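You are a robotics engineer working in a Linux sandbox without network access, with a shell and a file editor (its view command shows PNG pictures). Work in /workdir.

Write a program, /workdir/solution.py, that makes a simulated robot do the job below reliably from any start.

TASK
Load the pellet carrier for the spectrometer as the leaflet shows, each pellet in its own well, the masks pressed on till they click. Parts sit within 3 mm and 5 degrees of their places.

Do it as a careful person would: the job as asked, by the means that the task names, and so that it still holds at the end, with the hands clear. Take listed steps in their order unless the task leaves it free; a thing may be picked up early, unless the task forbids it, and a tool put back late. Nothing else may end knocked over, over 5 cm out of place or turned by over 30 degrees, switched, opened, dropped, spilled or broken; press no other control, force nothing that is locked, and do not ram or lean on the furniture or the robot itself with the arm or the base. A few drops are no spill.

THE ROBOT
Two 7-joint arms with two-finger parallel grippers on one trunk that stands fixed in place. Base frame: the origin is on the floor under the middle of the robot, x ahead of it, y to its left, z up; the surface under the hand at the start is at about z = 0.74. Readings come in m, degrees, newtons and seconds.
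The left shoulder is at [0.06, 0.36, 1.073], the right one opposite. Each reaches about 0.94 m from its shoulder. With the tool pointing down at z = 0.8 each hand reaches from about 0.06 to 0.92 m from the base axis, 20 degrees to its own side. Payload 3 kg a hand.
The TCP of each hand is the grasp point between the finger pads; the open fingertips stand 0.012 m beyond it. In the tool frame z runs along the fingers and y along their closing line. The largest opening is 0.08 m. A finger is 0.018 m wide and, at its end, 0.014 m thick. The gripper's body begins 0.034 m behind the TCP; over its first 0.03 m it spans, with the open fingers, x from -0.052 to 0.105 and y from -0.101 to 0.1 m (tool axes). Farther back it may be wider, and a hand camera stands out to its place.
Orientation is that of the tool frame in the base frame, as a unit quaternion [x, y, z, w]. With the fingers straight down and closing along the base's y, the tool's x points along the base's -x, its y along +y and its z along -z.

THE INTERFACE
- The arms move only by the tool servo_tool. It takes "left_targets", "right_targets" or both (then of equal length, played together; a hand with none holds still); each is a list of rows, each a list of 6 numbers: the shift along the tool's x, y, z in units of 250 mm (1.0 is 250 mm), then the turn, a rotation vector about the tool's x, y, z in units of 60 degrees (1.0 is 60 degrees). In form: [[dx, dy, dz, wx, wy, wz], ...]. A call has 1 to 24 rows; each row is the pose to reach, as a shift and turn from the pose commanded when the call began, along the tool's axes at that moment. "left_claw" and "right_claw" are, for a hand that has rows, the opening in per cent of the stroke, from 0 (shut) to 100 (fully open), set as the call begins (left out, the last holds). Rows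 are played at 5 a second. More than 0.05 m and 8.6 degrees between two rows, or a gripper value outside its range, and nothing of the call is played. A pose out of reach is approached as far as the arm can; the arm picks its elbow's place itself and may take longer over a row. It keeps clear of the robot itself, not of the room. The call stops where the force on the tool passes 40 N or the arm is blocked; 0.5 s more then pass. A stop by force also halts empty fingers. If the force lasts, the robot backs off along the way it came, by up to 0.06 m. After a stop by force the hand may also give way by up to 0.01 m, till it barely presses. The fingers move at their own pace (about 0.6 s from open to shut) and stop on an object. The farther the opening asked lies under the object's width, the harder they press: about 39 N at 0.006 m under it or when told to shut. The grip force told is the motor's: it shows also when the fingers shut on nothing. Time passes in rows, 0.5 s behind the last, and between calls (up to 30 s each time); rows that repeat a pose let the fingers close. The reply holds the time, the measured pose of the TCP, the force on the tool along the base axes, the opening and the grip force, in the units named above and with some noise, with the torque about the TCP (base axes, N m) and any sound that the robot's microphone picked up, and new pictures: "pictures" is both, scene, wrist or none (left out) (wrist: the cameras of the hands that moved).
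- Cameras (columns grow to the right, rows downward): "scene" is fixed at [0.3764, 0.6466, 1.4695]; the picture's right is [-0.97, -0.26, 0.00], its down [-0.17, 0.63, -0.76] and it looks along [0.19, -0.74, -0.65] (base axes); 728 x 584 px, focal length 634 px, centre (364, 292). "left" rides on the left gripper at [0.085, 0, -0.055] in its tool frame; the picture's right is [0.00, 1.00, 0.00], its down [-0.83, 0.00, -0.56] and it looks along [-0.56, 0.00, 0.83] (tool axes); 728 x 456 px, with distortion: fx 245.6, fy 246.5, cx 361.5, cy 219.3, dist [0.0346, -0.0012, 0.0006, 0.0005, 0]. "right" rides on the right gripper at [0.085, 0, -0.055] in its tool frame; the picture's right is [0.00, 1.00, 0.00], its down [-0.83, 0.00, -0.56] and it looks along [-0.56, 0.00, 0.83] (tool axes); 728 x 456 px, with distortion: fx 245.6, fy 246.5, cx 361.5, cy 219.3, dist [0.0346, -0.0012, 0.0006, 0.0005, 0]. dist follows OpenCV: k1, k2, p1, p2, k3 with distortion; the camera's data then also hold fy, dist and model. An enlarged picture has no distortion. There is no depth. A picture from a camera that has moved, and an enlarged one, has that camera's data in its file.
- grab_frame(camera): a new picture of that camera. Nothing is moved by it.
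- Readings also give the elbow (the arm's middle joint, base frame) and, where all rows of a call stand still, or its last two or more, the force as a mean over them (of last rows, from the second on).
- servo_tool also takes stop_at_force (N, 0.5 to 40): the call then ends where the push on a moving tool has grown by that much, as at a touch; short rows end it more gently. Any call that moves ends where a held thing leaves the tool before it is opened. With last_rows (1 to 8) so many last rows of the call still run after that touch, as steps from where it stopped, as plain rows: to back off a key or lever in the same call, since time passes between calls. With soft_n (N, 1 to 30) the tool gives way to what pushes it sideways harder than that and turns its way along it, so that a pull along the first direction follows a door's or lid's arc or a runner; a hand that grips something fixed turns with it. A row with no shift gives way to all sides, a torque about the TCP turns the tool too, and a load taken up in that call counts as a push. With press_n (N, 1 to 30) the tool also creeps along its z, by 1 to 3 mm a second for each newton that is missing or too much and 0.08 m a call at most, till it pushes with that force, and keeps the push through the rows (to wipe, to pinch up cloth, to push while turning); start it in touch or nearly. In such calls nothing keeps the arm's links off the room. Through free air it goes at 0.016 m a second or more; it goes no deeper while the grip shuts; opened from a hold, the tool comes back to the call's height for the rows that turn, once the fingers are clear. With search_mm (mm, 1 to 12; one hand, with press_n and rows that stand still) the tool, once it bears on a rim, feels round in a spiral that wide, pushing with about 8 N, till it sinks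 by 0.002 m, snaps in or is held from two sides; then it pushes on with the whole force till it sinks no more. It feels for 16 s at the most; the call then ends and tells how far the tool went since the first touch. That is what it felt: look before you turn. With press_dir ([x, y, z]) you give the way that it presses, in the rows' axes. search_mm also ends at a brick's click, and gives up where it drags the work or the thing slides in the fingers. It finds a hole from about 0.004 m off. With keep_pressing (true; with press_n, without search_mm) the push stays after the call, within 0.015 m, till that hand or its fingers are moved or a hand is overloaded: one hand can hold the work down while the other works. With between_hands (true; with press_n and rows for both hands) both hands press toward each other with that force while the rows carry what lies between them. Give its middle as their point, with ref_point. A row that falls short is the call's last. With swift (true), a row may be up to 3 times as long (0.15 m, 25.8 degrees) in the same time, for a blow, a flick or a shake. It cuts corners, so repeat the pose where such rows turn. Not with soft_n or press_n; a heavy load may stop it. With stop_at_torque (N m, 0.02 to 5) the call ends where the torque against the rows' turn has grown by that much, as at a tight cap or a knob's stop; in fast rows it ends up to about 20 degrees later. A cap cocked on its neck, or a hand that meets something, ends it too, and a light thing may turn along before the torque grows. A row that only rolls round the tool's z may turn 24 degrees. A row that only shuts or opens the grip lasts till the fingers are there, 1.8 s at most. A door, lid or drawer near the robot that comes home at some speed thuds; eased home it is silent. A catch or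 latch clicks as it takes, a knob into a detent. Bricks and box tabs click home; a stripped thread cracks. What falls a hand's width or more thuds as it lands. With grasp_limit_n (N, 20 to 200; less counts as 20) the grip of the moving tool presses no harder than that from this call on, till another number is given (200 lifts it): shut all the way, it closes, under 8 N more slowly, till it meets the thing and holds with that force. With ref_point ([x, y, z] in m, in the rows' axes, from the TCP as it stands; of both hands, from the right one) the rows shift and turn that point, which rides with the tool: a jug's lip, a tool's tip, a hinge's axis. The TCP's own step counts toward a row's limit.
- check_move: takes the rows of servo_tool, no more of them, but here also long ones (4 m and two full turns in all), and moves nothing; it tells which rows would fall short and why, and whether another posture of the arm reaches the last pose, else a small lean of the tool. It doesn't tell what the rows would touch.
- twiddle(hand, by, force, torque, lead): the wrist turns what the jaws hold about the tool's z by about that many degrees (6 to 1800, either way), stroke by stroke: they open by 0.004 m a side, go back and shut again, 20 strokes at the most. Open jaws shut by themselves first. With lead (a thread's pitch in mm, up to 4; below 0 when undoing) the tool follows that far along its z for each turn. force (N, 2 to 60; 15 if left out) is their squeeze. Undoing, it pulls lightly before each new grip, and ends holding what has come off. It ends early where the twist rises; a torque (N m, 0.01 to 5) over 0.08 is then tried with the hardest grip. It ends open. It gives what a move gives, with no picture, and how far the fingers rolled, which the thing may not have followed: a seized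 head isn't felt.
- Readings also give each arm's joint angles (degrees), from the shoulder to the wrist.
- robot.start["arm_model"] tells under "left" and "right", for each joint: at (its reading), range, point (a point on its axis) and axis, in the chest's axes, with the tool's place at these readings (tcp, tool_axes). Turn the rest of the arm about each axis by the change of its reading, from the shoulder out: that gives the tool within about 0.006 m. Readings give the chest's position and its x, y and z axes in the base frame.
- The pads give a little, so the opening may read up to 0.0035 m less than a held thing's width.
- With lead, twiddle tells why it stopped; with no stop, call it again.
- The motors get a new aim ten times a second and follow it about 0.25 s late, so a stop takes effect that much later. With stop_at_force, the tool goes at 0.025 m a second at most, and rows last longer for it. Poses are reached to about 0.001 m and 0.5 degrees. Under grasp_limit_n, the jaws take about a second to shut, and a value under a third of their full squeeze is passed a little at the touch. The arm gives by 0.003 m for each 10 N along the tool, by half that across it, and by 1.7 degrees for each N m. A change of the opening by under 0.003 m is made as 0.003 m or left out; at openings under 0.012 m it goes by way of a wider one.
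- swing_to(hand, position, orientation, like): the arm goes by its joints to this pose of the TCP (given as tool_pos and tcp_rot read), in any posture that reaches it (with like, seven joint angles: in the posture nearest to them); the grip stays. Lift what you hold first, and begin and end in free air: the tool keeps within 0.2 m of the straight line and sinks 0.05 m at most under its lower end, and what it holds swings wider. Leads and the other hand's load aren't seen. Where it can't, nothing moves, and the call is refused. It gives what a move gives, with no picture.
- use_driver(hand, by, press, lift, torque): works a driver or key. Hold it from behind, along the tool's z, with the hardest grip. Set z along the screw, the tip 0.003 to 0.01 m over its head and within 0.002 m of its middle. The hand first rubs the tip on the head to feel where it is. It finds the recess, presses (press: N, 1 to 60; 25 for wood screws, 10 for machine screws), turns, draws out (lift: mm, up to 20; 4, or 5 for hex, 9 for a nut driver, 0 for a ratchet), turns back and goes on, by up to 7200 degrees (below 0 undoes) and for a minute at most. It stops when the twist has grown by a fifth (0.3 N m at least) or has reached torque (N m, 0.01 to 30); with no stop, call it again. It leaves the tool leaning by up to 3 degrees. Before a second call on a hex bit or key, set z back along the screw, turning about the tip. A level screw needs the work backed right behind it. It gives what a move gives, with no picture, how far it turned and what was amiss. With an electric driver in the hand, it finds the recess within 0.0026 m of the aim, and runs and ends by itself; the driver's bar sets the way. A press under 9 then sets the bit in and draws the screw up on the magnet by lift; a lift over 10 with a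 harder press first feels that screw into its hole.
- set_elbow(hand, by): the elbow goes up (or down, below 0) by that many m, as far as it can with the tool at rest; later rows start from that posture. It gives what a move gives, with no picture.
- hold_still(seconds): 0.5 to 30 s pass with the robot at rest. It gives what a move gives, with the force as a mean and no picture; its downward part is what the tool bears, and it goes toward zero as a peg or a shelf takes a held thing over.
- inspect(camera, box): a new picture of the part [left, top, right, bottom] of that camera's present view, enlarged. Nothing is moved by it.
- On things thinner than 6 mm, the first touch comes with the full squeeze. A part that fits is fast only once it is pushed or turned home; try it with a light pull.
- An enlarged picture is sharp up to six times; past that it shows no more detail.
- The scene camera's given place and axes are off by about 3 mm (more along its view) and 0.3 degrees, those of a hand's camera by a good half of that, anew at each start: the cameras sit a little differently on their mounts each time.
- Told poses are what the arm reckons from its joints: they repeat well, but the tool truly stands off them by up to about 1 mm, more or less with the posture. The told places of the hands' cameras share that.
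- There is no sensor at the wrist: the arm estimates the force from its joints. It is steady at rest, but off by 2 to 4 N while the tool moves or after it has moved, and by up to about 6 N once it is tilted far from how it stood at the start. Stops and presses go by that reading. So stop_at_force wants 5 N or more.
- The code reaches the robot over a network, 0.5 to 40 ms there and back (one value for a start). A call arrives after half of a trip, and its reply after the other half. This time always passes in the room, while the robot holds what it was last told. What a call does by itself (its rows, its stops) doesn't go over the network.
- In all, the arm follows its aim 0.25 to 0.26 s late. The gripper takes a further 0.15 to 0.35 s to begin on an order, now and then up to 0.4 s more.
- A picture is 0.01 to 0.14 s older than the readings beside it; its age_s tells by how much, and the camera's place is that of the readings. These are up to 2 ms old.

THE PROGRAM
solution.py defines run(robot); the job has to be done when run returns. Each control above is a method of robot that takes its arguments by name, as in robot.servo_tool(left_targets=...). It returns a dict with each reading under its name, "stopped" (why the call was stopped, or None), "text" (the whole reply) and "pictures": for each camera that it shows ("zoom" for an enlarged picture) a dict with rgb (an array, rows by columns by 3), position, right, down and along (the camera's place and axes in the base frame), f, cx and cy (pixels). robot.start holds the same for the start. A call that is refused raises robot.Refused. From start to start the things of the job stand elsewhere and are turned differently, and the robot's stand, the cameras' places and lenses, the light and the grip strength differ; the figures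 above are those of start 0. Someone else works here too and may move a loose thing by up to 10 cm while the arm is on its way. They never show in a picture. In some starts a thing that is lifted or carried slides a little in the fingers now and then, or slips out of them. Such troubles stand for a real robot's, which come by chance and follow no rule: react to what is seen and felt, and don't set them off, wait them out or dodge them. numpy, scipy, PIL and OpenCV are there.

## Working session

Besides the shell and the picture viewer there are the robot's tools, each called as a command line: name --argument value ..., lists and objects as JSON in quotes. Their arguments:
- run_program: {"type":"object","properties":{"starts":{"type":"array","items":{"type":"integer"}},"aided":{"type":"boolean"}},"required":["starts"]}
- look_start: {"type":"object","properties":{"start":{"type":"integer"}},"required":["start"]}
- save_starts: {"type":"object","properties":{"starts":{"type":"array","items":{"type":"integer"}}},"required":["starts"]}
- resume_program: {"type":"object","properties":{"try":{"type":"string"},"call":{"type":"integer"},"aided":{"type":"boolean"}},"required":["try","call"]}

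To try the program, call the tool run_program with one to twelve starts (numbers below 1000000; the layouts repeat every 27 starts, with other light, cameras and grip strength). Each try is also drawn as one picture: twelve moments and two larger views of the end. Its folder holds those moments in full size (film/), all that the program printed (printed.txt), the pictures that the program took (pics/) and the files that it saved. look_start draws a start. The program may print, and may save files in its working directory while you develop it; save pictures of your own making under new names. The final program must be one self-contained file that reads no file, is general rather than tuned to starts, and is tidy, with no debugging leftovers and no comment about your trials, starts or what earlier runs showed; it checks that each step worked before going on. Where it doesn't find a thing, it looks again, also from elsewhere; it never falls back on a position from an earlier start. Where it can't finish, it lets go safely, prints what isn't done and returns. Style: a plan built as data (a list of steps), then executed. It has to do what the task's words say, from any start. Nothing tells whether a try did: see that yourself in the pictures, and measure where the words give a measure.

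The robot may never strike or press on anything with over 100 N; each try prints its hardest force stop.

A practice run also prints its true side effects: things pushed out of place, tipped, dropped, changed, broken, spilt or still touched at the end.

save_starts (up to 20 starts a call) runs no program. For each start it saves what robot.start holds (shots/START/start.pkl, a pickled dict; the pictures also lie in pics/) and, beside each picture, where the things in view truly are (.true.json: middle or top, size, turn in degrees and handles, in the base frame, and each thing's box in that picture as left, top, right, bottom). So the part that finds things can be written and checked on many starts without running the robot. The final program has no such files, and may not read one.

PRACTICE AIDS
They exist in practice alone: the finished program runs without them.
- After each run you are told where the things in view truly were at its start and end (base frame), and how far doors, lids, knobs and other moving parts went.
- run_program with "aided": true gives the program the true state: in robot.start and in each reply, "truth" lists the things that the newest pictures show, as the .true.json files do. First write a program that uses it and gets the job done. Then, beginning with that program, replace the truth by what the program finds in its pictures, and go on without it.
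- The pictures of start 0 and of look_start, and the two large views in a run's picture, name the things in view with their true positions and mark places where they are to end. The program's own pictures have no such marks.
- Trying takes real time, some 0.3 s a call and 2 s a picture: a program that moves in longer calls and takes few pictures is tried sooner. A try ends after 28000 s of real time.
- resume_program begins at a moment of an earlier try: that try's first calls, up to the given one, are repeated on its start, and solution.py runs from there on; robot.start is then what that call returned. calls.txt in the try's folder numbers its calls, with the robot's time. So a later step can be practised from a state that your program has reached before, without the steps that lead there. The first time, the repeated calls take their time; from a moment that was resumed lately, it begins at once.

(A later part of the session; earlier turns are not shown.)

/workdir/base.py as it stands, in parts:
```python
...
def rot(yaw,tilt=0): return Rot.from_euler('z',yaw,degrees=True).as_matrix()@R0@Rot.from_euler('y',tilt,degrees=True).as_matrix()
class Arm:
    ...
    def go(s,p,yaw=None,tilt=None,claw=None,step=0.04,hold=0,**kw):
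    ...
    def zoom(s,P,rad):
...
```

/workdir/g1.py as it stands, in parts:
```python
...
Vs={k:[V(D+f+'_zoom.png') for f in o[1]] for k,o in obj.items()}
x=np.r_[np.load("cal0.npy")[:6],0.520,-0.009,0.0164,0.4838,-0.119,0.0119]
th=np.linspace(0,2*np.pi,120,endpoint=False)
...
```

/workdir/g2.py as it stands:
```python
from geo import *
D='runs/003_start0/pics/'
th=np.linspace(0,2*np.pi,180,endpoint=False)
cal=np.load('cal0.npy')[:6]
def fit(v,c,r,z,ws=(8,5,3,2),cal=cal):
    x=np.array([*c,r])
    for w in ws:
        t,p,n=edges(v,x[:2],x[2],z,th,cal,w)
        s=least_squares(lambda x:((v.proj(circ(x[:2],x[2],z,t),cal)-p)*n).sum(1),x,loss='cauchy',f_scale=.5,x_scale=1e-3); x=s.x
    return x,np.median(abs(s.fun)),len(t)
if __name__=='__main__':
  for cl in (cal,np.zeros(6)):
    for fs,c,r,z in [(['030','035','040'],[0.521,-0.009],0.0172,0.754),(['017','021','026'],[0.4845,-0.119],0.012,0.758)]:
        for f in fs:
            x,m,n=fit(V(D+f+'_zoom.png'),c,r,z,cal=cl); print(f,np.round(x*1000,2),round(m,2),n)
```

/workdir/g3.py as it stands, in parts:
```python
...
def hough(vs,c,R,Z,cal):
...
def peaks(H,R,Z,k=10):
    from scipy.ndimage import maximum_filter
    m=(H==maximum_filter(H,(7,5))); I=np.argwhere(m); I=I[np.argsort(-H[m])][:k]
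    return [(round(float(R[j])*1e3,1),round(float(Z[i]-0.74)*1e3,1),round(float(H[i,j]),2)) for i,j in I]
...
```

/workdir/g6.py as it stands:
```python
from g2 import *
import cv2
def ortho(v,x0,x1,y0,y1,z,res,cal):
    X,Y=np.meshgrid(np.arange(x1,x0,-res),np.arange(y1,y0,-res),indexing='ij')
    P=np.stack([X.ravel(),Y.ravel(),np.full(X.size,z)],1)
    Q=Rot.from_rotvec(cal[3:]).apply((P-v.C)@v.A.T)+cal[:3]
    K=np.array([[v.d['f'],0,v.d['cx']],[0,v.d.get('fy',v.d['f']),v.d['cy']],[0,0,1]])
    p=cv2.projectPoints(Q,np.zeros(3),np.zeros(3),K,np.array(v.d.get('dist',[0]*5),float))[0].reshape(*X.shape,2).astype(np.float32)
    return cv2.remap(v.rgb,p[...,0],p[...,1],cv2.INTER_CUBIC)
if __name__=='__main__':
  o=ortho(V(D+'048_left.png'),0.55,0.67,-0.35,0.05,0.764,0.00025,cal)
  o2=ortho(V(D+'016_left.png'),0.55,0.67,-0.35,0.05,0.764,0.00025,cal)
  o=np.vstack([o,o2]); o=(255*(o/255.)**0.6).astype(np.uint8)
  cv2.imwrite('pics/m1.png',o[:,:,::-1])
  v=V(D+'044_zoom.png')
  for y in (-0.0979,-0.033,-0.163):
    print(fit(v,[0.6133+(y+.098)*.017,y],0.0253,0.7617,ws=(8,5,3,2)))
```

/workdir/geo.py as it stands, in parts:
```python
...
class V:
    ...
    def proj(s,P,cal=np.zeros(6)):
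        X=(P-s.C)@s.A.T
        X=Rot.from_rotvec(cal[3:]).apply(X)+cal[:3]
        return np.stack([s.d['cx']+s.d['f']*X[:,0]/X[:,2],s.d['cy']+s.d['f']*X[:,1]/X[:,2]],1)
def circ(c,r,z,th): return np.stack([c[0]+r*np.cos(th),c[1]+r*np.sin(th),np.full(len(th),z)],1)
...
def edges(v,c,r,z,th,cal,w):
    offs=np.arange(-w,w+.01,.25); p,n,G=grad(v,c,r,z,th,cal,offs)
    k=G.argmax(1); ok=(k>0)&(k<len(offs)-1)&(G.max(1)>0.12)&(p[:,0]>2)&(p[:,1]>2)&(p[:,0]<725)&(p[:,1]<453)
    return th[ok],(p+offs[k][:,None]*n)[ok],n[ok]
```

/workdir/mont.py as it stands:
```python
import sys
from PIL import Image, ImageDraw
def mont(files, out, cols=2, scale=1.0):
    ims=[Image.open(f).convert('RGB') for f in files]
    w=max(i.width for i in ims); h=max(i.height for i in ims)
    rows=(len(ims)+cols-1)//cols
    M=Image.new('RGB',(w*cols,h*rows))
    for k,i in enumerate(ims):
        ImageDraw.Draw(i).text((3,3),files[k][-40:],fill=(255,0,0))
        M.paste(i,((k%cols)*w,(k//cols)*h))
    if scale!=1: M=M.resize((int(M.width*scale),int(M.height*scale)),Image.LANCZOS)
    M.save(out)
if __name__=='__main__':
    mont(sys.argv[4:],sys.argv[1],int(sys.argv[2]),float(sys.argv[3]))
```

```bash
cd /workdir; R=$(ls -d runs/* | tail -1); echo $R; cat $R/printed.txt | cut -c1-330;  python3 mont.py pics/m1.png 4 0.68 $R/pics/*zoom.png
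```

```text
runs/004_start0
above t 3.5 err [-0.5 -0.5 -0.2] [ 0.11  0.2  -0.26] z 99.8 F [-1.8  0.2  0.2] gap 0.066 0.0 None []
down t 5.2 err [ 0.4 -0.2  0.5] [-0.07 -0.35  0.16] z 26.5 F [ 0.2 -0.5  0.3] gap 0.066 0.1 None []
again t 6.1 err [ 0.3  0.1 -0.6] [-0.2   0.11  0.16] z 25.4 F [0.  0.  0.6] gap 0.066 0.1 None []
shut t 7.7 err [ 0.2  0.1 -0.6] [-0.2   0.11  0.16] z 25.4 F [ 0.1 -0.5  0.6] gap 0.0497 39.1 None []
lift t 8.8 err [-0.4  0.7 -0.3] [ 0.21  0.14 -0.26] z 89.7 F [ 0.   0.3 -1.5] gap 0.0497 39.2 None []
hover t 10.7 err [ 1.3 -0.2  0.5] [-0.32 -0.16  0.4 ] z 90.5 F [ 1.3 -0.9 -3.3] gap 0.0497 39.5 None []
over t 12.8 err [0.2 0.2 0. ] [ 0.16  0.   -0.16] z 54.0 F [-1.   0.1 -3.5] gap 0.0497 39.1 None []
again t 13.7 err [0.3 0.1 0.2] [ 0.16  0.   -0.16] z 54.2 F [-1.2  0.1 -3.5] gap 0.0497 38.6 None []
in t 15.5 err [2.  2.9 3.2] [-0.32 -0.16  0.32] z 39.2 F [-0.1 -0.3 -1.7] gap 0.0497 38.7 stopped in row 5 (left hand): the force on the tool changed by as much as was asked; the commanded pose now lies on the row's line, as far along as the tool got ["stopped in row 5 (left hand): the force on the tool changed by as much as was
open t 16.4 err [2.3 2.4 3.8] [-0.24 -0.08  0.32] z 39.8 F [ 0.1 -0.3 -0.1] gap 0.0616 0.1 None []
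above t 20.3 err [ 0.6 -0.1  1.2] [ 0.   -0.11 -0.11] z 101.2 F [ 0.5  0.  -0.1] gap 0.0556 0.1 None []
down t 22.0 err [-0.8  0.7 -0.1] [ 0.34 -0.11 -0.23] z 22.9 F [ 0.3 -0.5 -1.2] gap 0.0556 0.0 None []
again t 22.9 err [ 0.4  0.1 -0.2] [-0.34  0.34  0.23] z 22.8 F [ 0.3 -0.1 -0.5] gap 0.0556 0.1 None []
shut t 24.8 err [ 0.4  0.1 -0.2] [-0.34  0.34  0.23] z 22.8 F [ 0.3 -0.1 -0.5] gap 0.0 30.3 None []
lift t 25.9 err [-0.3 -0.4 -0.9] [ 0.34 -0.11  0.11] z 89.1 F [-0.4 -0.9 -0.5] gap 0.0 31.0 None []
hover t 29.2 err [-0.4  0.2  1.5] [-0.    0.16 -0.4 ] z 91.5 F [ 0.4 -0.1 -1. ] gap 0.0 30.0 None []
over t 31.3 err [ 0.4  0.8 -0.6] [0.08 0.08 0.16] z 68.4 F [ 0.1  0.2 -1.1] gap 0.0 30.9 None []
again t 32.2 err [ 0.  -0.9  0.5] [-0.    0.16  0.16] z 69.5 F [-0.1 -0.2 -1. ] gap 0.0 30.4 None []
in t 33.7 err [0.  0.2 0.3] [-0.08  0.08 -0.32] z 52.3 F [-0.6  0.1 -0.4] gap 0.0 30.3 None []
open t 35.0 err [0.1 0.5 0. ] [-0.08  0.08 -0.32] z 52.0 F [-0.9  0.4  0.2] gap 0.0499 0.0 None []
probe t 39.7 err [ 0.3  0.  -0.3] [-0.    0.16  0.08] z 39.7 F [ 0.4 -1.5 -0.7] gap 0.0 28.7 None []
above t 42.7 err [0.1 0.7 0.2] [-0.06 -0.22  0.09] z 100.2 F [-0.7  0.3 -0.3] gap 0.0564 0.0 None []
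down t 44.6 err [-0.7 -0.6  0.3] [ 0.    0.   -0.16] z 19.3 F [-1.5  0.4  0.1] gap 0.0564 0.0 None []
again t 45.5 err [ 0.3 -0.1 -0.6] [ 0.    0.   -0.13] z 18.4 F [-1.8  0.  -0.3] gap 0.0564 0.1 None []
shut t 47.1 err [ 0.1  0.8 -0.7] [ 0.    0.   -0.13] z 18.3 F [-1.3  0.2 -0.5] gap 0.039 39.1 None []
lift t 48.2 err [-0.5 -0.5  0. ] [ 0.03  0.11 -0.13] z 90.0 F [ 1.   0.6 -2.8] gap 0.039 39.1 None []
hover t 50.8 err [0.2 0.1 0.1] [-0.24 -0.08  0.49] z 90.1 F [-0.3 -0.5 -1.4] gap 0.039 38.7 None []
over t 53.0 err [ 0.1 -0.2  0.4] [ 0.24  0.08 -0.32] z 65.4 F [-1.9  0.2 -0.5] gap 0.039 38.7 None []
again t 53.9 err [ 0.1 -0.3  0.2] [-0.24 -0.08  0.16] z 65.2 F [-1.8  0.3 -1. ] gap 0.039 38.6 None []
in t 55.5 err [ 0.4 -0.5  6.3] [-0.41  0.08 -0.  ] z 57.3 F [-0.6  0.2 -0.9] gap 0.039 39.1 stopped in row 4 (left hand): the force on the tool changed by as much as was asked; the commanded pose now lies on the row's line, as far along as the tool got ["stopped in row 4 (left hand): the force on the tool changed by as much as w
open t 56.4 err [ 0.  -0.6  6. ] [ 0.16 -0.32 -0.  ] z 57.0 F [-0.6  0.7 -0.4] gap 0.0499 0.0 None []
turned t 60.4 err [ 0.1 -0.3 -0.9] [-0.08 -0.28 -0.35] z 139.1 F [ 0.9 -2.  -0.7] gap 0.0658 0.0 None []
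[  -4.2   25.8   18.4  123.7  -53.    10.  -128.9]
far t 62.3 err [-0.1  0.4 -1. ] [0.02 0.4  0.22] z 79.0 F [-0.8  0.6 -0.6] gap 0.0658 0.0 None []
[  -4.6   60.    26.4   77.2  -43.3   26.4 -155.3]
fardown t 64.1 err [ 0.3 -0.4  0.8] [ 0.2  -0.1   0.15] z 25.8 F [ 0.9 -0.5 -1.7] gap 0.0658 0.1 None []
[  -0.7   72.4   25.5   61.5  -42.4   28.1 -159.2]
shut t 65.7 err [ 0.4 -0.2  0.8] [ 0.2  -0.1   0.15] z 25.8 F [ 1.  -0.4 -1.7] gap 0.0491 39.1 None []
lift t 66.6 err [ 0.4  0.  -0.8] [ 0.19 -0.12 -0.33] z 59.2 F [ 0.6 -1.1 -3.6] gap 0.0491 39.0 None []
set t 70.9 err [ 1.2 -1.2 20.9] [-0.24 -0.04  0.06] z 40.9 F [-0.2 -1.2 -1.4] gap 0.0489 38.1 stopped in row 3 (left hand): the force on the tool changed by as much as was asked; the commanded pose now lies on the row's line, as far along as the tool got ["stopped in row 3 (left hand): the force on the tool changed by as much as
above t 81.3 err [ 0.1 -0.6 -0.5] [-0.23  0.34 -0.11] z 99.5 F [-0.1  0.5 -0.3] gap 0.072 0.1 None []
down t 83.2 err [ 0.9 -0.2 -0.1] [ 0.   -0.34  0.  ] z 15.9 F [ 2.3 -0.3  0. ] gap 0.072 0.1 None []
again t 84.1 err [-0.2  0.5 -0.4] [-0.23  0.23  0.  ] z 15.6 F [ 1.2 -0.5 -0.8] gap 0.072 0.1 None []
shut t 85.8 err [-0.2  0.5 -0.5] [-0.23  0.23  0.  ] z 15.5 F [ 1.3 -0.6 -0.8] gap 0.0507 38.5 None []
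lift t 86.9 err [-1.1 -0.9 -0.1] [ 0.34 -0.11  0.  ] z 89.9 F [ 0.2 -0.7 -0.9] gap 0.0507 38.3 None []
hover t 90.3 err [ 0.8  0.7 -0.3] [ 0.08 -0.08 -0.16] z 89.7 F [-0.1 -1.2 -1.7] gap 0.0507 38.3 None []
over t 92.4 err [ 0.4 -0.5 -0.8] [-0.08 -0.24  0.  ] z 67.2 F [-1.  -0.4 -1. ] gap 0.0507 38.9 None []
again t 93.3 err [0.2 0.3 0.4] [-0.08 -0.24  0.  ] z 68.4 F [-0.9 -0.8 -0.4] gap 0.0507 38.3 None []
in t 95.1 err [0.7 0.9 8.2] [-0.08 -0.24 -0.16] z 54.2 F [0.6 0.1 0.6] gap 0.0507 38.6 stopped in row 6 (right hand): the force on the tool changed by as much as was asked; the commanded pose now lies on the row's line, as far along as the tool got ["stopped in row 6 (right hand): the force on the tool changed by as much as was 
press t 97.0 err [ 0.5  0.1 -0.4] [ 0.16 -0.81  0.16] z 53.8 F [-6.  -3.4 26.7] gap 0.0507 38.4 None []
open t 99.2 err [ 1.   0.2 -0.4] [ 0.16 -0.81  0.16] z 53.8 F [ 1.1 -1.3  0.5] gap 0.0697 0.1 None []
[]
```

View /workdir/pics/m1.png

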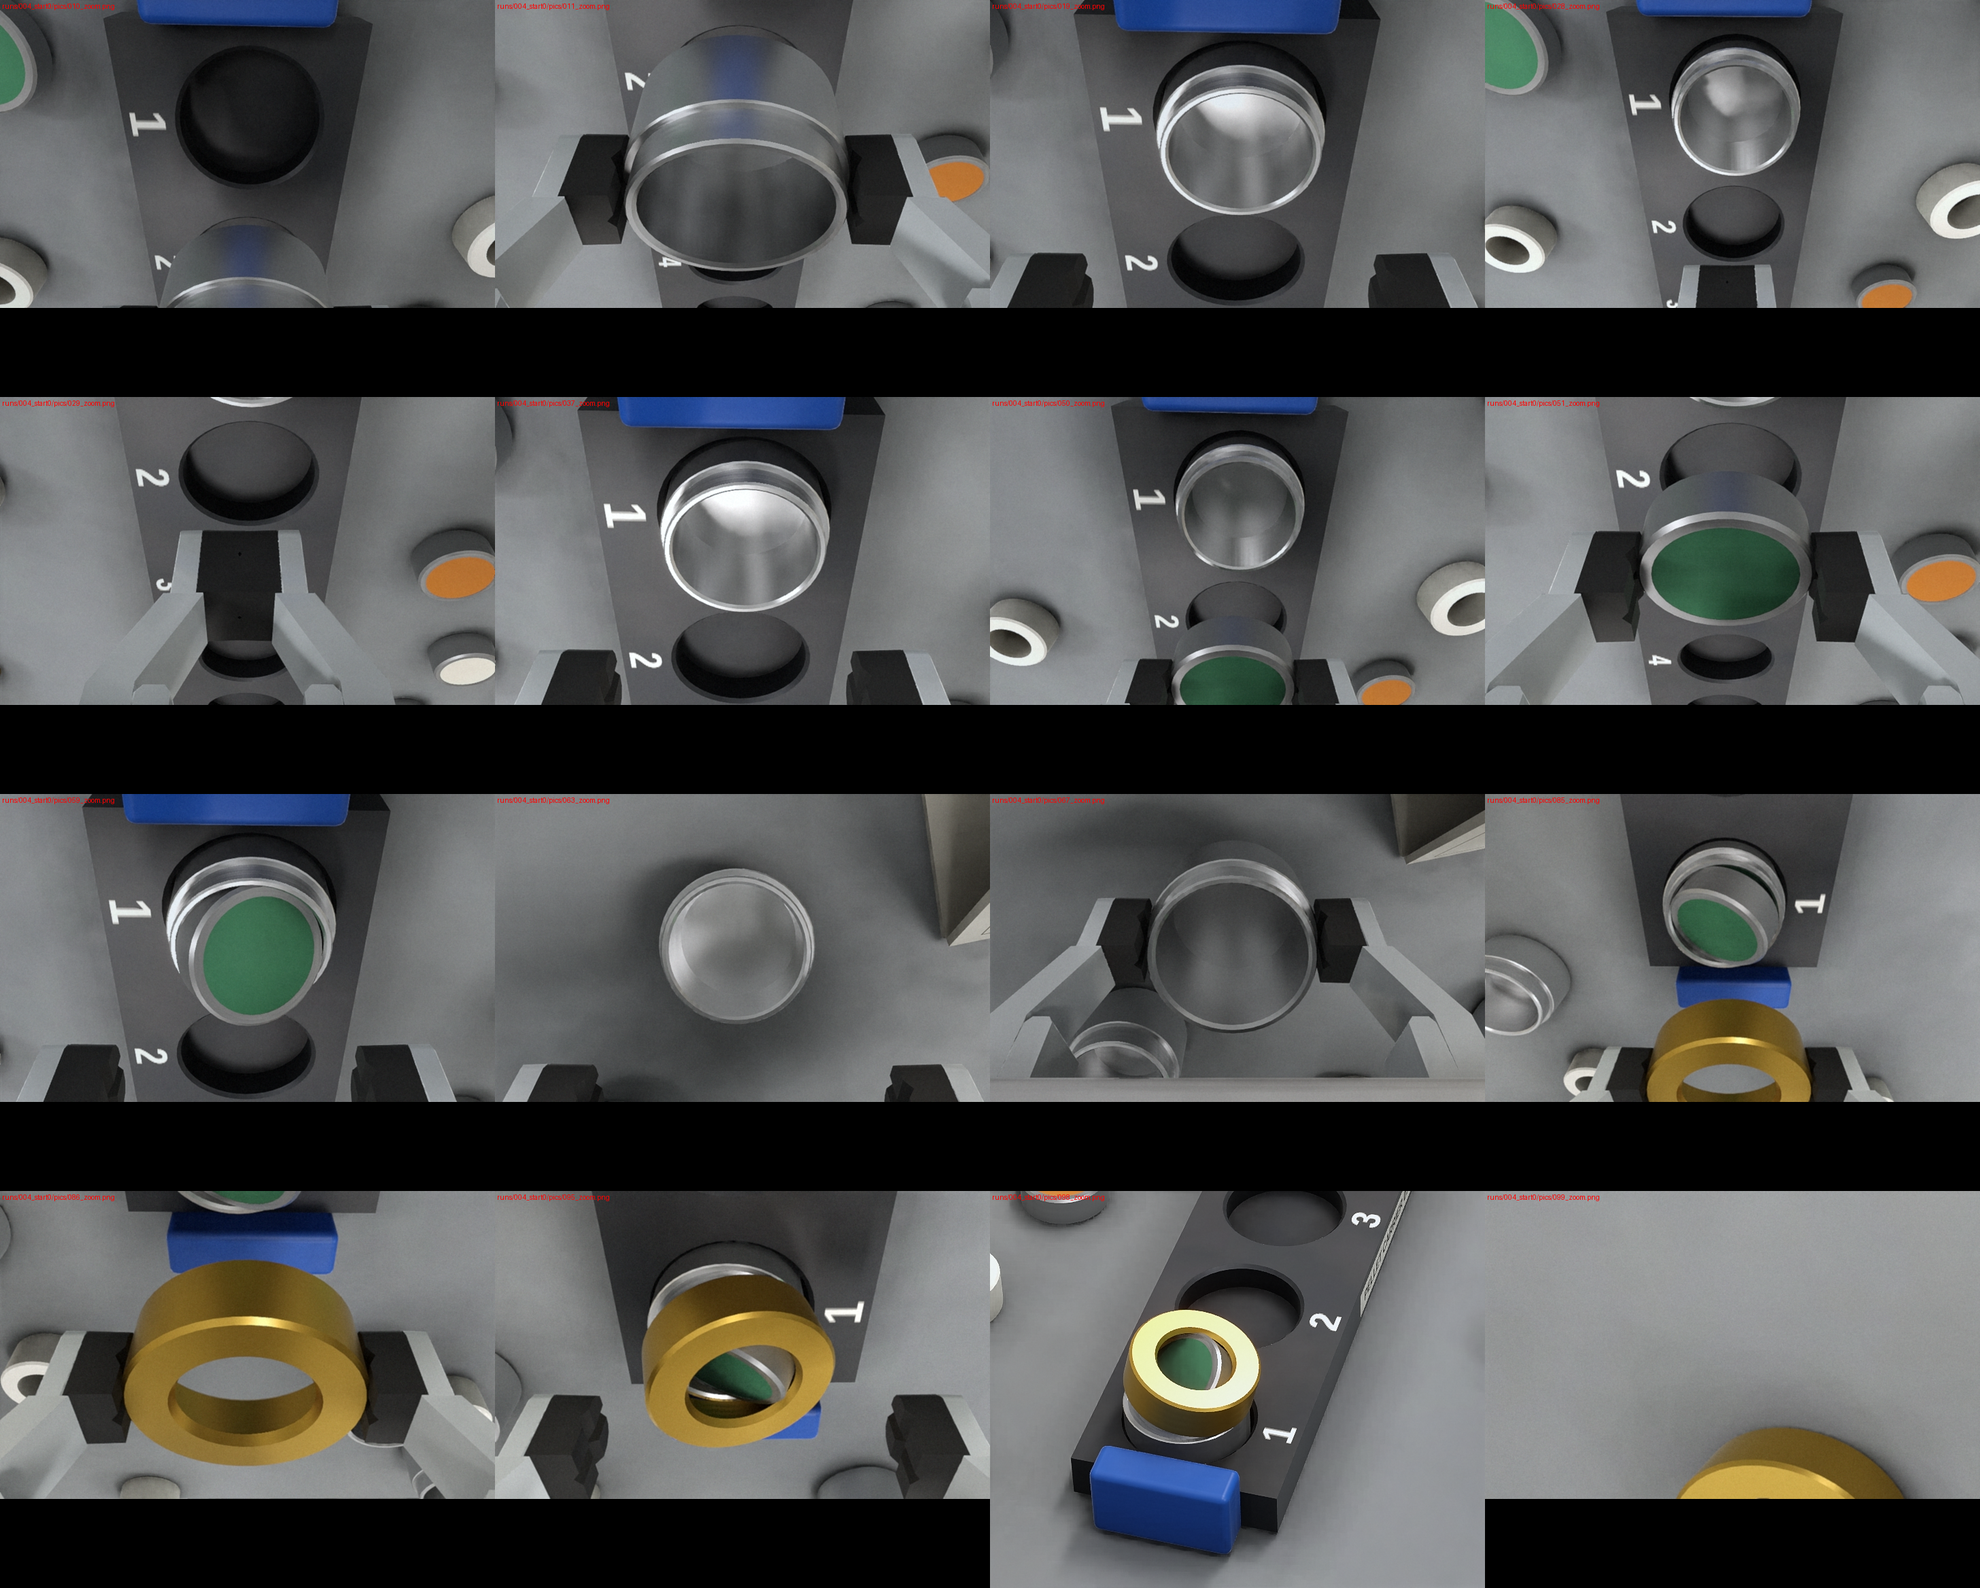

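View /workdir/runs/004_start0/film.png

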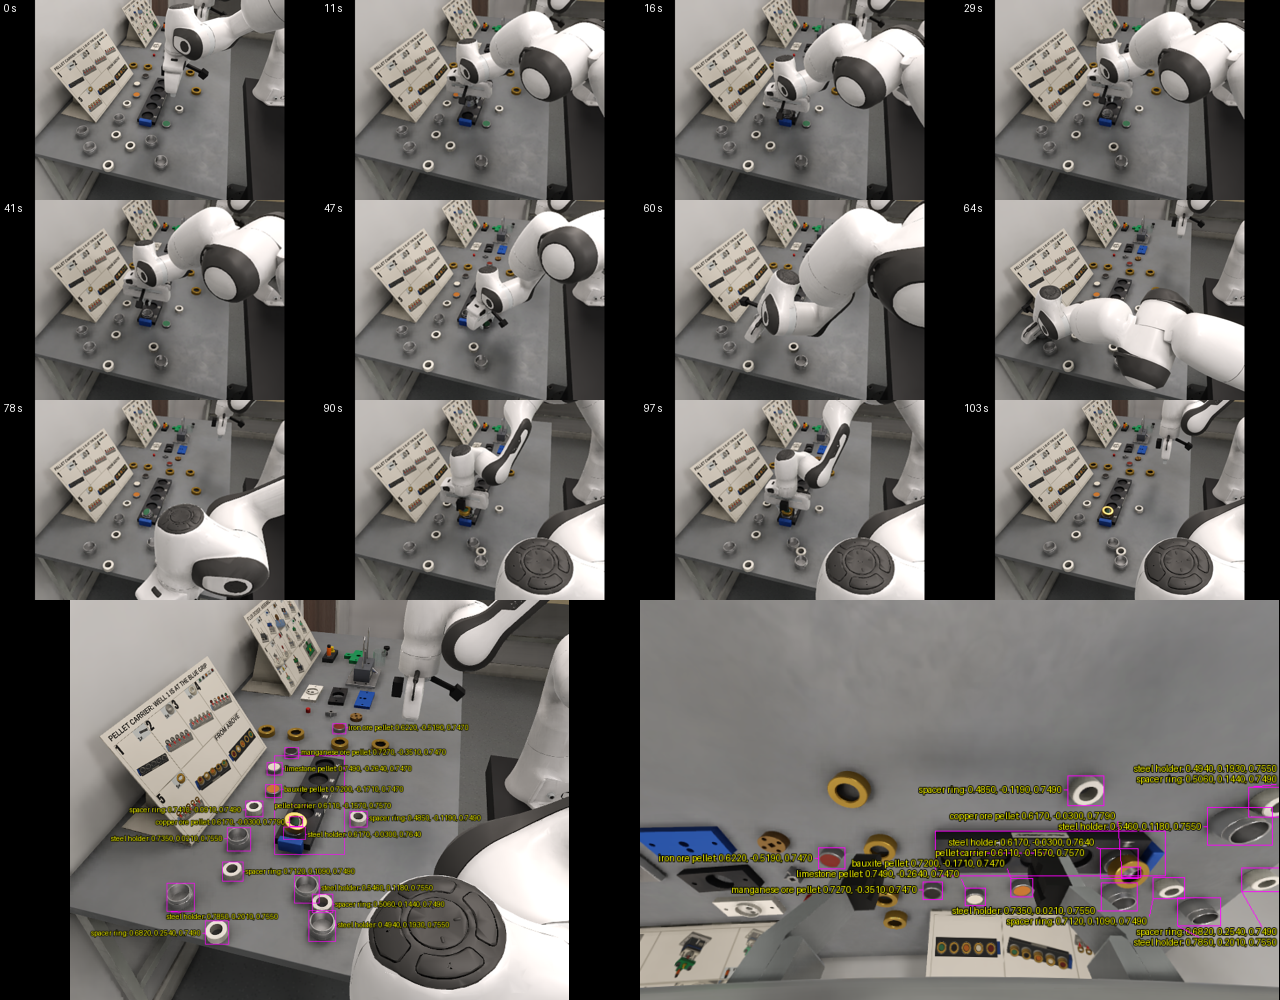

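```bash
cd /workdir; cat > g7.py <<'E'
from g6 import *
D4='runs/004_start0/pics/'
O=[]
for f,z in [(D4+'010_zoom.png',0.764),(D+'049_zoom.png',0.764),(D+'044_zoom.png',0.764),(D4+'019_zoom.png',0.779),(D4+'028_zoom.png',0.779),(D4+'019_zoom.png',0.764)]:
    c=(0.615,-0.032) if D4 in f else (0.614,-0.098)
    o=ortho(V(f),c[0]-.05,c[0]+.05,c[1]-.05,c[1]+.05,z,0.0002,cal); o=(255*(o/255.)**0.6).astype(np.uint8)
    for k in range(0,500,50): o[k,::4]=(255,0,0); o[::4,k]=(255,0,0)
    O.append(o)
cv2.imwrite('pics/m1.png',np.vstack([np.hstack(O[:3]),np.hstack(O[3:])])[:,:,::-1])
E
python3 g7.py
```

```text
Traceback (most recent call last):
  File "/workdir/g7.py", line 9, in <module>
    cv2.imwrite('pics/m1.png',np.vstack([np.hstack(O[:3]),np.hstack(O[3:])])[:,:,::-1])
                              ~~~~~~~~~^^^^^^^^^^^^^^^^^^^^^^^^^^^^^^^^^^^^^
ValueError: all the input array dimensions except for the concatenation axis must match exactly, but along dimension 1, the array at index 0 has size 1502 and the array at index 1 has size 1500
```

View /workdir/pics/m1.png

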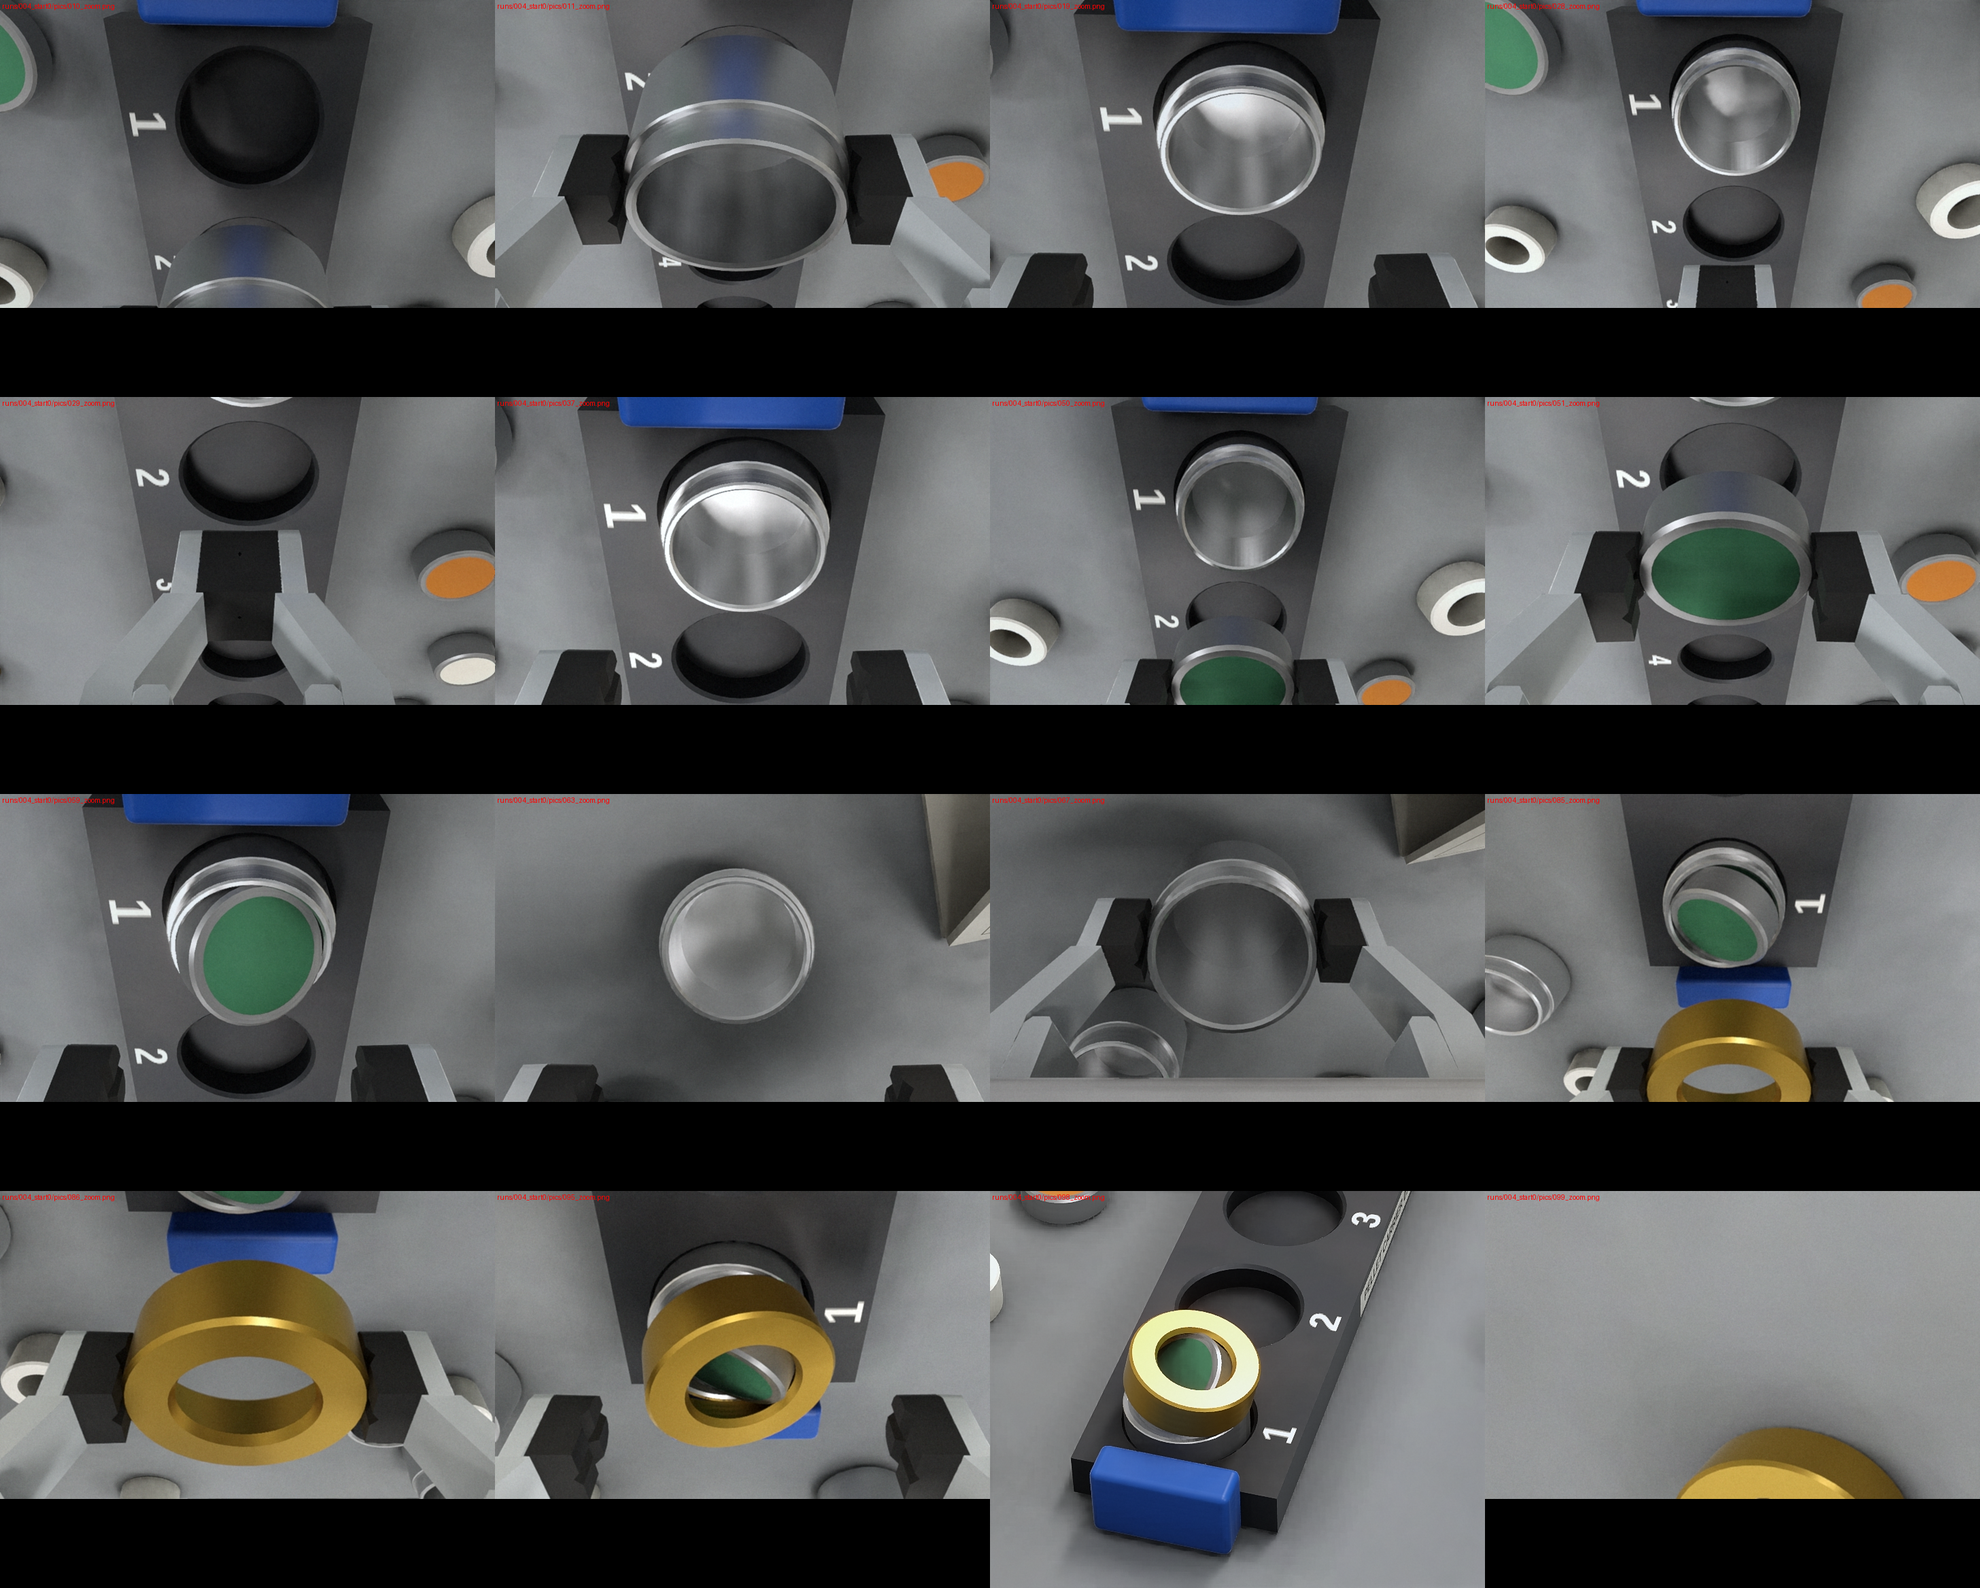

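```bash
cd /workdir; cat > exp3.py <<'E'
import json
def run(robot):
    L=Arm(robot,'left'); Rr=Arm(robot,'right')
    Rr.go([0.35,-0.5,0.98]); log=[]
    for A,name,P,yaws in [(L,'pellet',[0.521,-0.009,0.754],(60,-30,-120,-210)),(L,'holder',[0.557,0.106,0.765],(-210,-120,-30,60)),(L,'well',[0.616,-0.031,0.762],(60,-30,-120,-210)),(Rr,'spacer',[0.485,-0.119,0.758],(-60,30,120,210)),(Rr,'mask',[0.423,-0.285,0.756],(210,120,30,-60))]:
        if name=='spacer': L.go([0.35,0.5,0.98],0)
        P=np.array(P)
        for yaw in yaws:
            for off,z in ((0.0,0.825),(0.03,0.85)):
                A.go([*(P-rot(yaw)@[off,0,0])[:2],z],yaw,hold=3)
                r=A.zoom(P,0.04); log.append((name,yaw,off))
                print(name,yaw,[t['centre'] for t in r['truth'] if np.linalg.norm(np.array(t['centre'])-P)<0.04],[t['size'] for t in r['truth'] if t['name']=='mask'][:1])
    json.dump(log,open('log.json','w'))
E
cat base.py exp3.py > solution.py
```

```text
(no output)
```

run_program --starts '[0]' --aided true

```text
start 0: the program ran to its end; ended at 100 s after 83 calls; force stops 0; side effects: none; picture: runs/005_start0/film.png
truly, at the start (base frame, m): pellet carrier middle [0.611, -0.157, 0.757], turned -91.0 degrees; steel holder middle [0.735, 0.021, 0.755], turned -115.0 degrees; spacer ring middle [0.682, 0.254, 0.749], turned 162.0 degrees; iron ore pellet middle [0.622, -0.519, 0.747], turned -150.0 degrees; steel holder middle [0.858, 0.13, 0.755], turned 172.0 degrees; spacer ring middle [0.634, 0.148, 0.749], turned 111.0 degrees; limestone pellet middle [0.749, -0.264, 0.747], turned 148.0 degrees; steel holder middle [0.494, 0.193, 0.755], turned 144.0 degrees; spacer ring middle [0.741, -0.091, 0.749], turned -47.0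 degrees; bauxite pellet middle [0.72, -0.171, 0.747], turned 63.0 degrees; steel holder middle [0.557, 0.106, 0.755], turned -15.0 degrees; spacer ring middle [0.712, 0.109, 0.749], turned 0.0 degrees; manganese ore pellet middle [0.727, -0.351, 0.747], turned 152.0 degrees; steel holder middle [0.785, 0.201, 0.755], turned 96.0 degrees; spacer ring middle [0.485, -0.119, 0.749], turned 134.0 degrees; copper ore pellet middle [0.521, -0.009, 0.747], turned 145.0 degrees
truly, at the end (base frame, m): pellet carrier middle [0.611, -0.157, 0.757], turned -91.0 degrees; steel holder middle [0.735, 0.021, 0.755], turned -115.0 degrees; spacer ring middle [0.682, 0.254, 0.749], turned 162.0 degrees; iron ore pellet middle [0.622, -0.519, 0.747], turned -150.0 degrees; steel holder middle [0.858, 0.13, 0.755], turned 172.0 degrees; spacer ring middle [0.634, 0.148, 0.749], turned 111.0 degrees; limestone pellet middle [0.749, -0.264, 0.747], turned 148.0 degrees; steel holder middle [0.494, 0.193, 0.755], turned 144.0 degrees; spacer ring middle [0.741, -0.091, 0.749], turned -47.0 degrees; bauxite pellet middle [0.72, -0.171, 0.747], turned 63.0 degrees; steel holder middle [0.557, 0.106, 0.755], turned -15.0 degrees; spacer ring middle [0.712, 0.109, 0.749], turned 0.0 degrees; manganese ore pellet middle [0.727, -0.351, 0.747], turned 152.0 degrees; steel holder middle [0.785, 0.201, 0.755], turned 96.0 degrees; spacer ring middle [0.485, -0.119, 0.749], turned 134.0 degrees; copper ore pellet middle [0.521, -0.009, 0.747], turned 145.0 degrees
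pellet 60 [[0.521, -0.009, 0.747]] []
pellet 60 [[0.521, -0.009, 0.747]] []
pellet -30 [[0.521, -0.009, 0.747]] []
pellet -30 [[0.521, -0.009, 0.747]] []
pellet -120 [[0.521, -0.009, 0.747]] []
pellet -120 [[0.521, -0.009, 0.747]] []
pellet -210 [[0.521, -0.009, 0.747]] []
pellet -210 [[0.521, -0.009, 0.747]] []
holder -210 [[0.557, 0.106, 0.755]] []
holder -210 [[0.557, 0.106, 0.755]] []
holder -120 [[0.557, 0.106, 0.755]] []
holder -120 [[0.557, 0.106, 0.755]] []
holder -30 [[0.557, 0.106, 0.755]] []
holder -30 [[0.557, 0.106, 0.755]] []
holder 60 [[0.557, 0.106, 0.755]] []
holder 60 [[0.557, 0.106, 0.755]] []
well 60 [] []
well 60 [] []
well -30 [] []
well -30 [] []
well -120 [] []
well -120 [] []
well -210 [] []
well -210 [] []
spacer -60 [[0.485, -0.119, 0.749]] []
spacer -60 [[0.485, -0.119, 0.749]] []
spacer 30 [[0.485, -0.119, 0.749]] []
spacer 30 [[0.485, -0.119, 0.749]] []
spacer 120 [[0.485, -0.119, 0.749]] []
spacer 120 [[0.485, -0.119, 0.749]] []
spacer 210 [[0.485, -0.119, 0.749]] []
spacer 210 [[0.485, -0.119, 0.749]] []
mask 210 [] []
mask 210 [] []
mask 120 [] []
mask 120 [] []
mask 30 [] []
mask 30 [] []
mask -60 [] []
mask -60 [] []
```

```bash
cd /workdir; cat > g8.py <<'E'
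from geo import *
import glob,pickle
Z=sorted(glob.glob('runs/005_start0/pics/*zoom.png')); Vs=[V(f) for f in Z]
G={n:Vs[8*i:8*i+8] for i,n in enumerate(['pellet','holder','well','spacer','mask'])}
th=np.linspace(0,2*np.pi,120,endpoint=False)
def calib(vs,c,circles,cal0,ws):
    x=np.r_[cal0,c,[r for r,z in circles]]
    for w in ws:
        E=[(k,v,*edges(v,x[6:8],x[8+k],z,th,x[:6],w)) for v in vs for k,(r,z) in enumerate(circles)]
        def res(x): return np.concatenate([((v.proj(circ(x[6:8],x[8+k],circles[k][1],t),x[:6])-p)*n).sum(1) for k,v,t,p,n in E]+[x[:3]/0.002,x[3:6]/0.003*3])
        s=least_squares(res,x,loss='cauchy',f_scale=1,x_scale=1e-3); x=s.x
    print(np.round(x*1000,2),np.median(abs(s.fun)))
    return x
def free(v,c,r,z,cal,ws=(4,3,2)):
    x=np.array([*c,z])
    for w in ws:
        t,p,n=edges(v,x[:2],r,x[2],th,cal,w)
        s=least_squares(lambda x:((v.proj(circ(x[:2],r,x[2],t),cal)-p)*n).sum(1),x,loss='cauchy',f_scale=.5,x_scale=1e-3); x=s.x
    return x
if __name__=='__main__':
  np.set_printoptions(suppress=True,linewidth=150)
  xl=calib(G['pellet'],[0.521,-0.009],[(0.0164,0.754)],np.load('cal0.npy')[:6],(8,6,4,3,2))
  for v in G['pellet']: print(np.round(1e3*(free(v,xl[6:8],xl[8],0.754,xl[:6])-[*xl[6:8],0.754]),2))
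  xr=calib(G['spacer'],[0.485,-0.119],[(0.012,0.758)],np.zeros(6),(15,12,8,6,4,3,2))
  for v in G['spacer']: print(np.round(1e3*(free(v,xr[6:8],xr[8],0.758,xr[:6])-[*xr[6:8],0.758]),2))
  np.save('cal1.npy',[xl,xr])
E
python3 g8.py
```

```text
[ -1.61  -1.29   1.05  -0.1   -0.12   0.72 520.54  -9.64  16.36] 0.2540177046904676
[-0.02  0.01 -0.11]
[ 0.16 -0.03 -0.08]
[ 0.06 -0.    0.04]
[-0.09  0.09 -0.08]
[-0.    0.01 -0.14]
[-0.02 -0.13 -0.04]
[0.09 0.04 0.26]
[ 0.01 -0.08  0.15]
[  -0.67   -0.49    0.2    -4.31    0.59   -4.57  484.78 -119.58   11.89] 0.43163196798111547
[-0.15 -0.04 -0.31]
[-0.12 -0.03  0.2 ]
[ 0.13  0.18 -0.13]
[ 0.07  0.1  -0.12]
[-0.    0.1  -0.23]
[ 0.08 -0.09  0.21]
[-0.18 -0.32  0.06]
[ 0.08 -0.03  0.01]
```

```bash
cd /workdir; cat > g9.py <<'E'
from g8 import *
import g3
from PIL import Image
from scipy.optimize import minimize
xl,xr=np.load('cal1.npy')
R=np.arange(0.012,0.030,0.0001); Zs=np.arange(0.738,0.774,0.0002)
for name,cal,c,r,z in [('holder',xl[:6],[0.5565,0.1055],0.0218,0.7697),('well',xl[:6],[0.616,-0.031],0.0265,0.761),('mask',xr[:6],[0.4228,-0.2855],0.0255,0.7555)]:
    vs=G[name]
    for st,n in ((0.0005,3),(0.00015,2)):
        best=max(((np.sort(g3.hough(vs,(c[0]+dx*st,c[1]+dy*st),np.arange(r-.002,r+.002,.0002),np.arange(z-.002,z+.002,.0004),cal).ravel())[-2:].sum(),dx,dy) for dx in range(-n,n+1) for dy in range(-n,n+1))); c=[c[0]+best[1]*st,c[1]+best[2]*st]
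    H=g3.hough(vs,c,R,Zs,cal); print(name,np.round(c,4),g3.peaks(H,R,Zs,12))
    Image.fromarray((H[::-1]/H.max()*255).astype(np.uint8)).resize((360,720)).save(f'pics/h_{name}.png')
E
python3 g9.py && python3 mont.py pics/m1.png 3 1 pics/h_{holder,well,mask}.png
```

```text
holder [0.5568 0.1058] [(22.8, 29.4, 3.47), (21.2, 30.2, 3.45), (22.4, 30.2, 3.45), (20.5, 29.2, 3.3), (20.8, 28.8, 3.24), (24.8, 21.4, 2.92), (22.0, 29.0, 2.42), (21.9, 27.4, 2.35), (24.2, 25.0, 2.33), (23.6, 27.6, 2.33), (24.3, 26.4, 2.21), (23.1, 26.4, 2.2)]
well [ 0.6157 -0.0307] [(27.1, 20.8, 3.57), (25.6, 19.4, 3.43), (25.5, 9.0, 2.21), (26.2, 22.4, 1.69), (24.3, 11.6, 1.53), (23.6, 13.2, 1.52), (21.9, 26.6, 1.5), (21.6, 27.0, 1.49), (22.6, 25.6, 1.47), (23.0, 12.0, 1.46), (24.8, 23.4, 1.44), (25.4, 24.0, 1.43)]
mask [ 0.4233 -0.2855] [(14.9, 14.4, 3.99), (26.0, 15.8, 3.96), (16.1, 16.8, 3.89), (25.0, 17.0, 3.66), (26.0, -0.0, 2.05), (25.5, -2.0, 1.89), (27.7, 11.0, 1.76), (23.4, 0.6, 1.62), (29.0, 8.4, 1.6), (12.0, 21.8, 1.54), (22.3, 2.4, 1.54), (13.2, 23.4, 1.5)]
```

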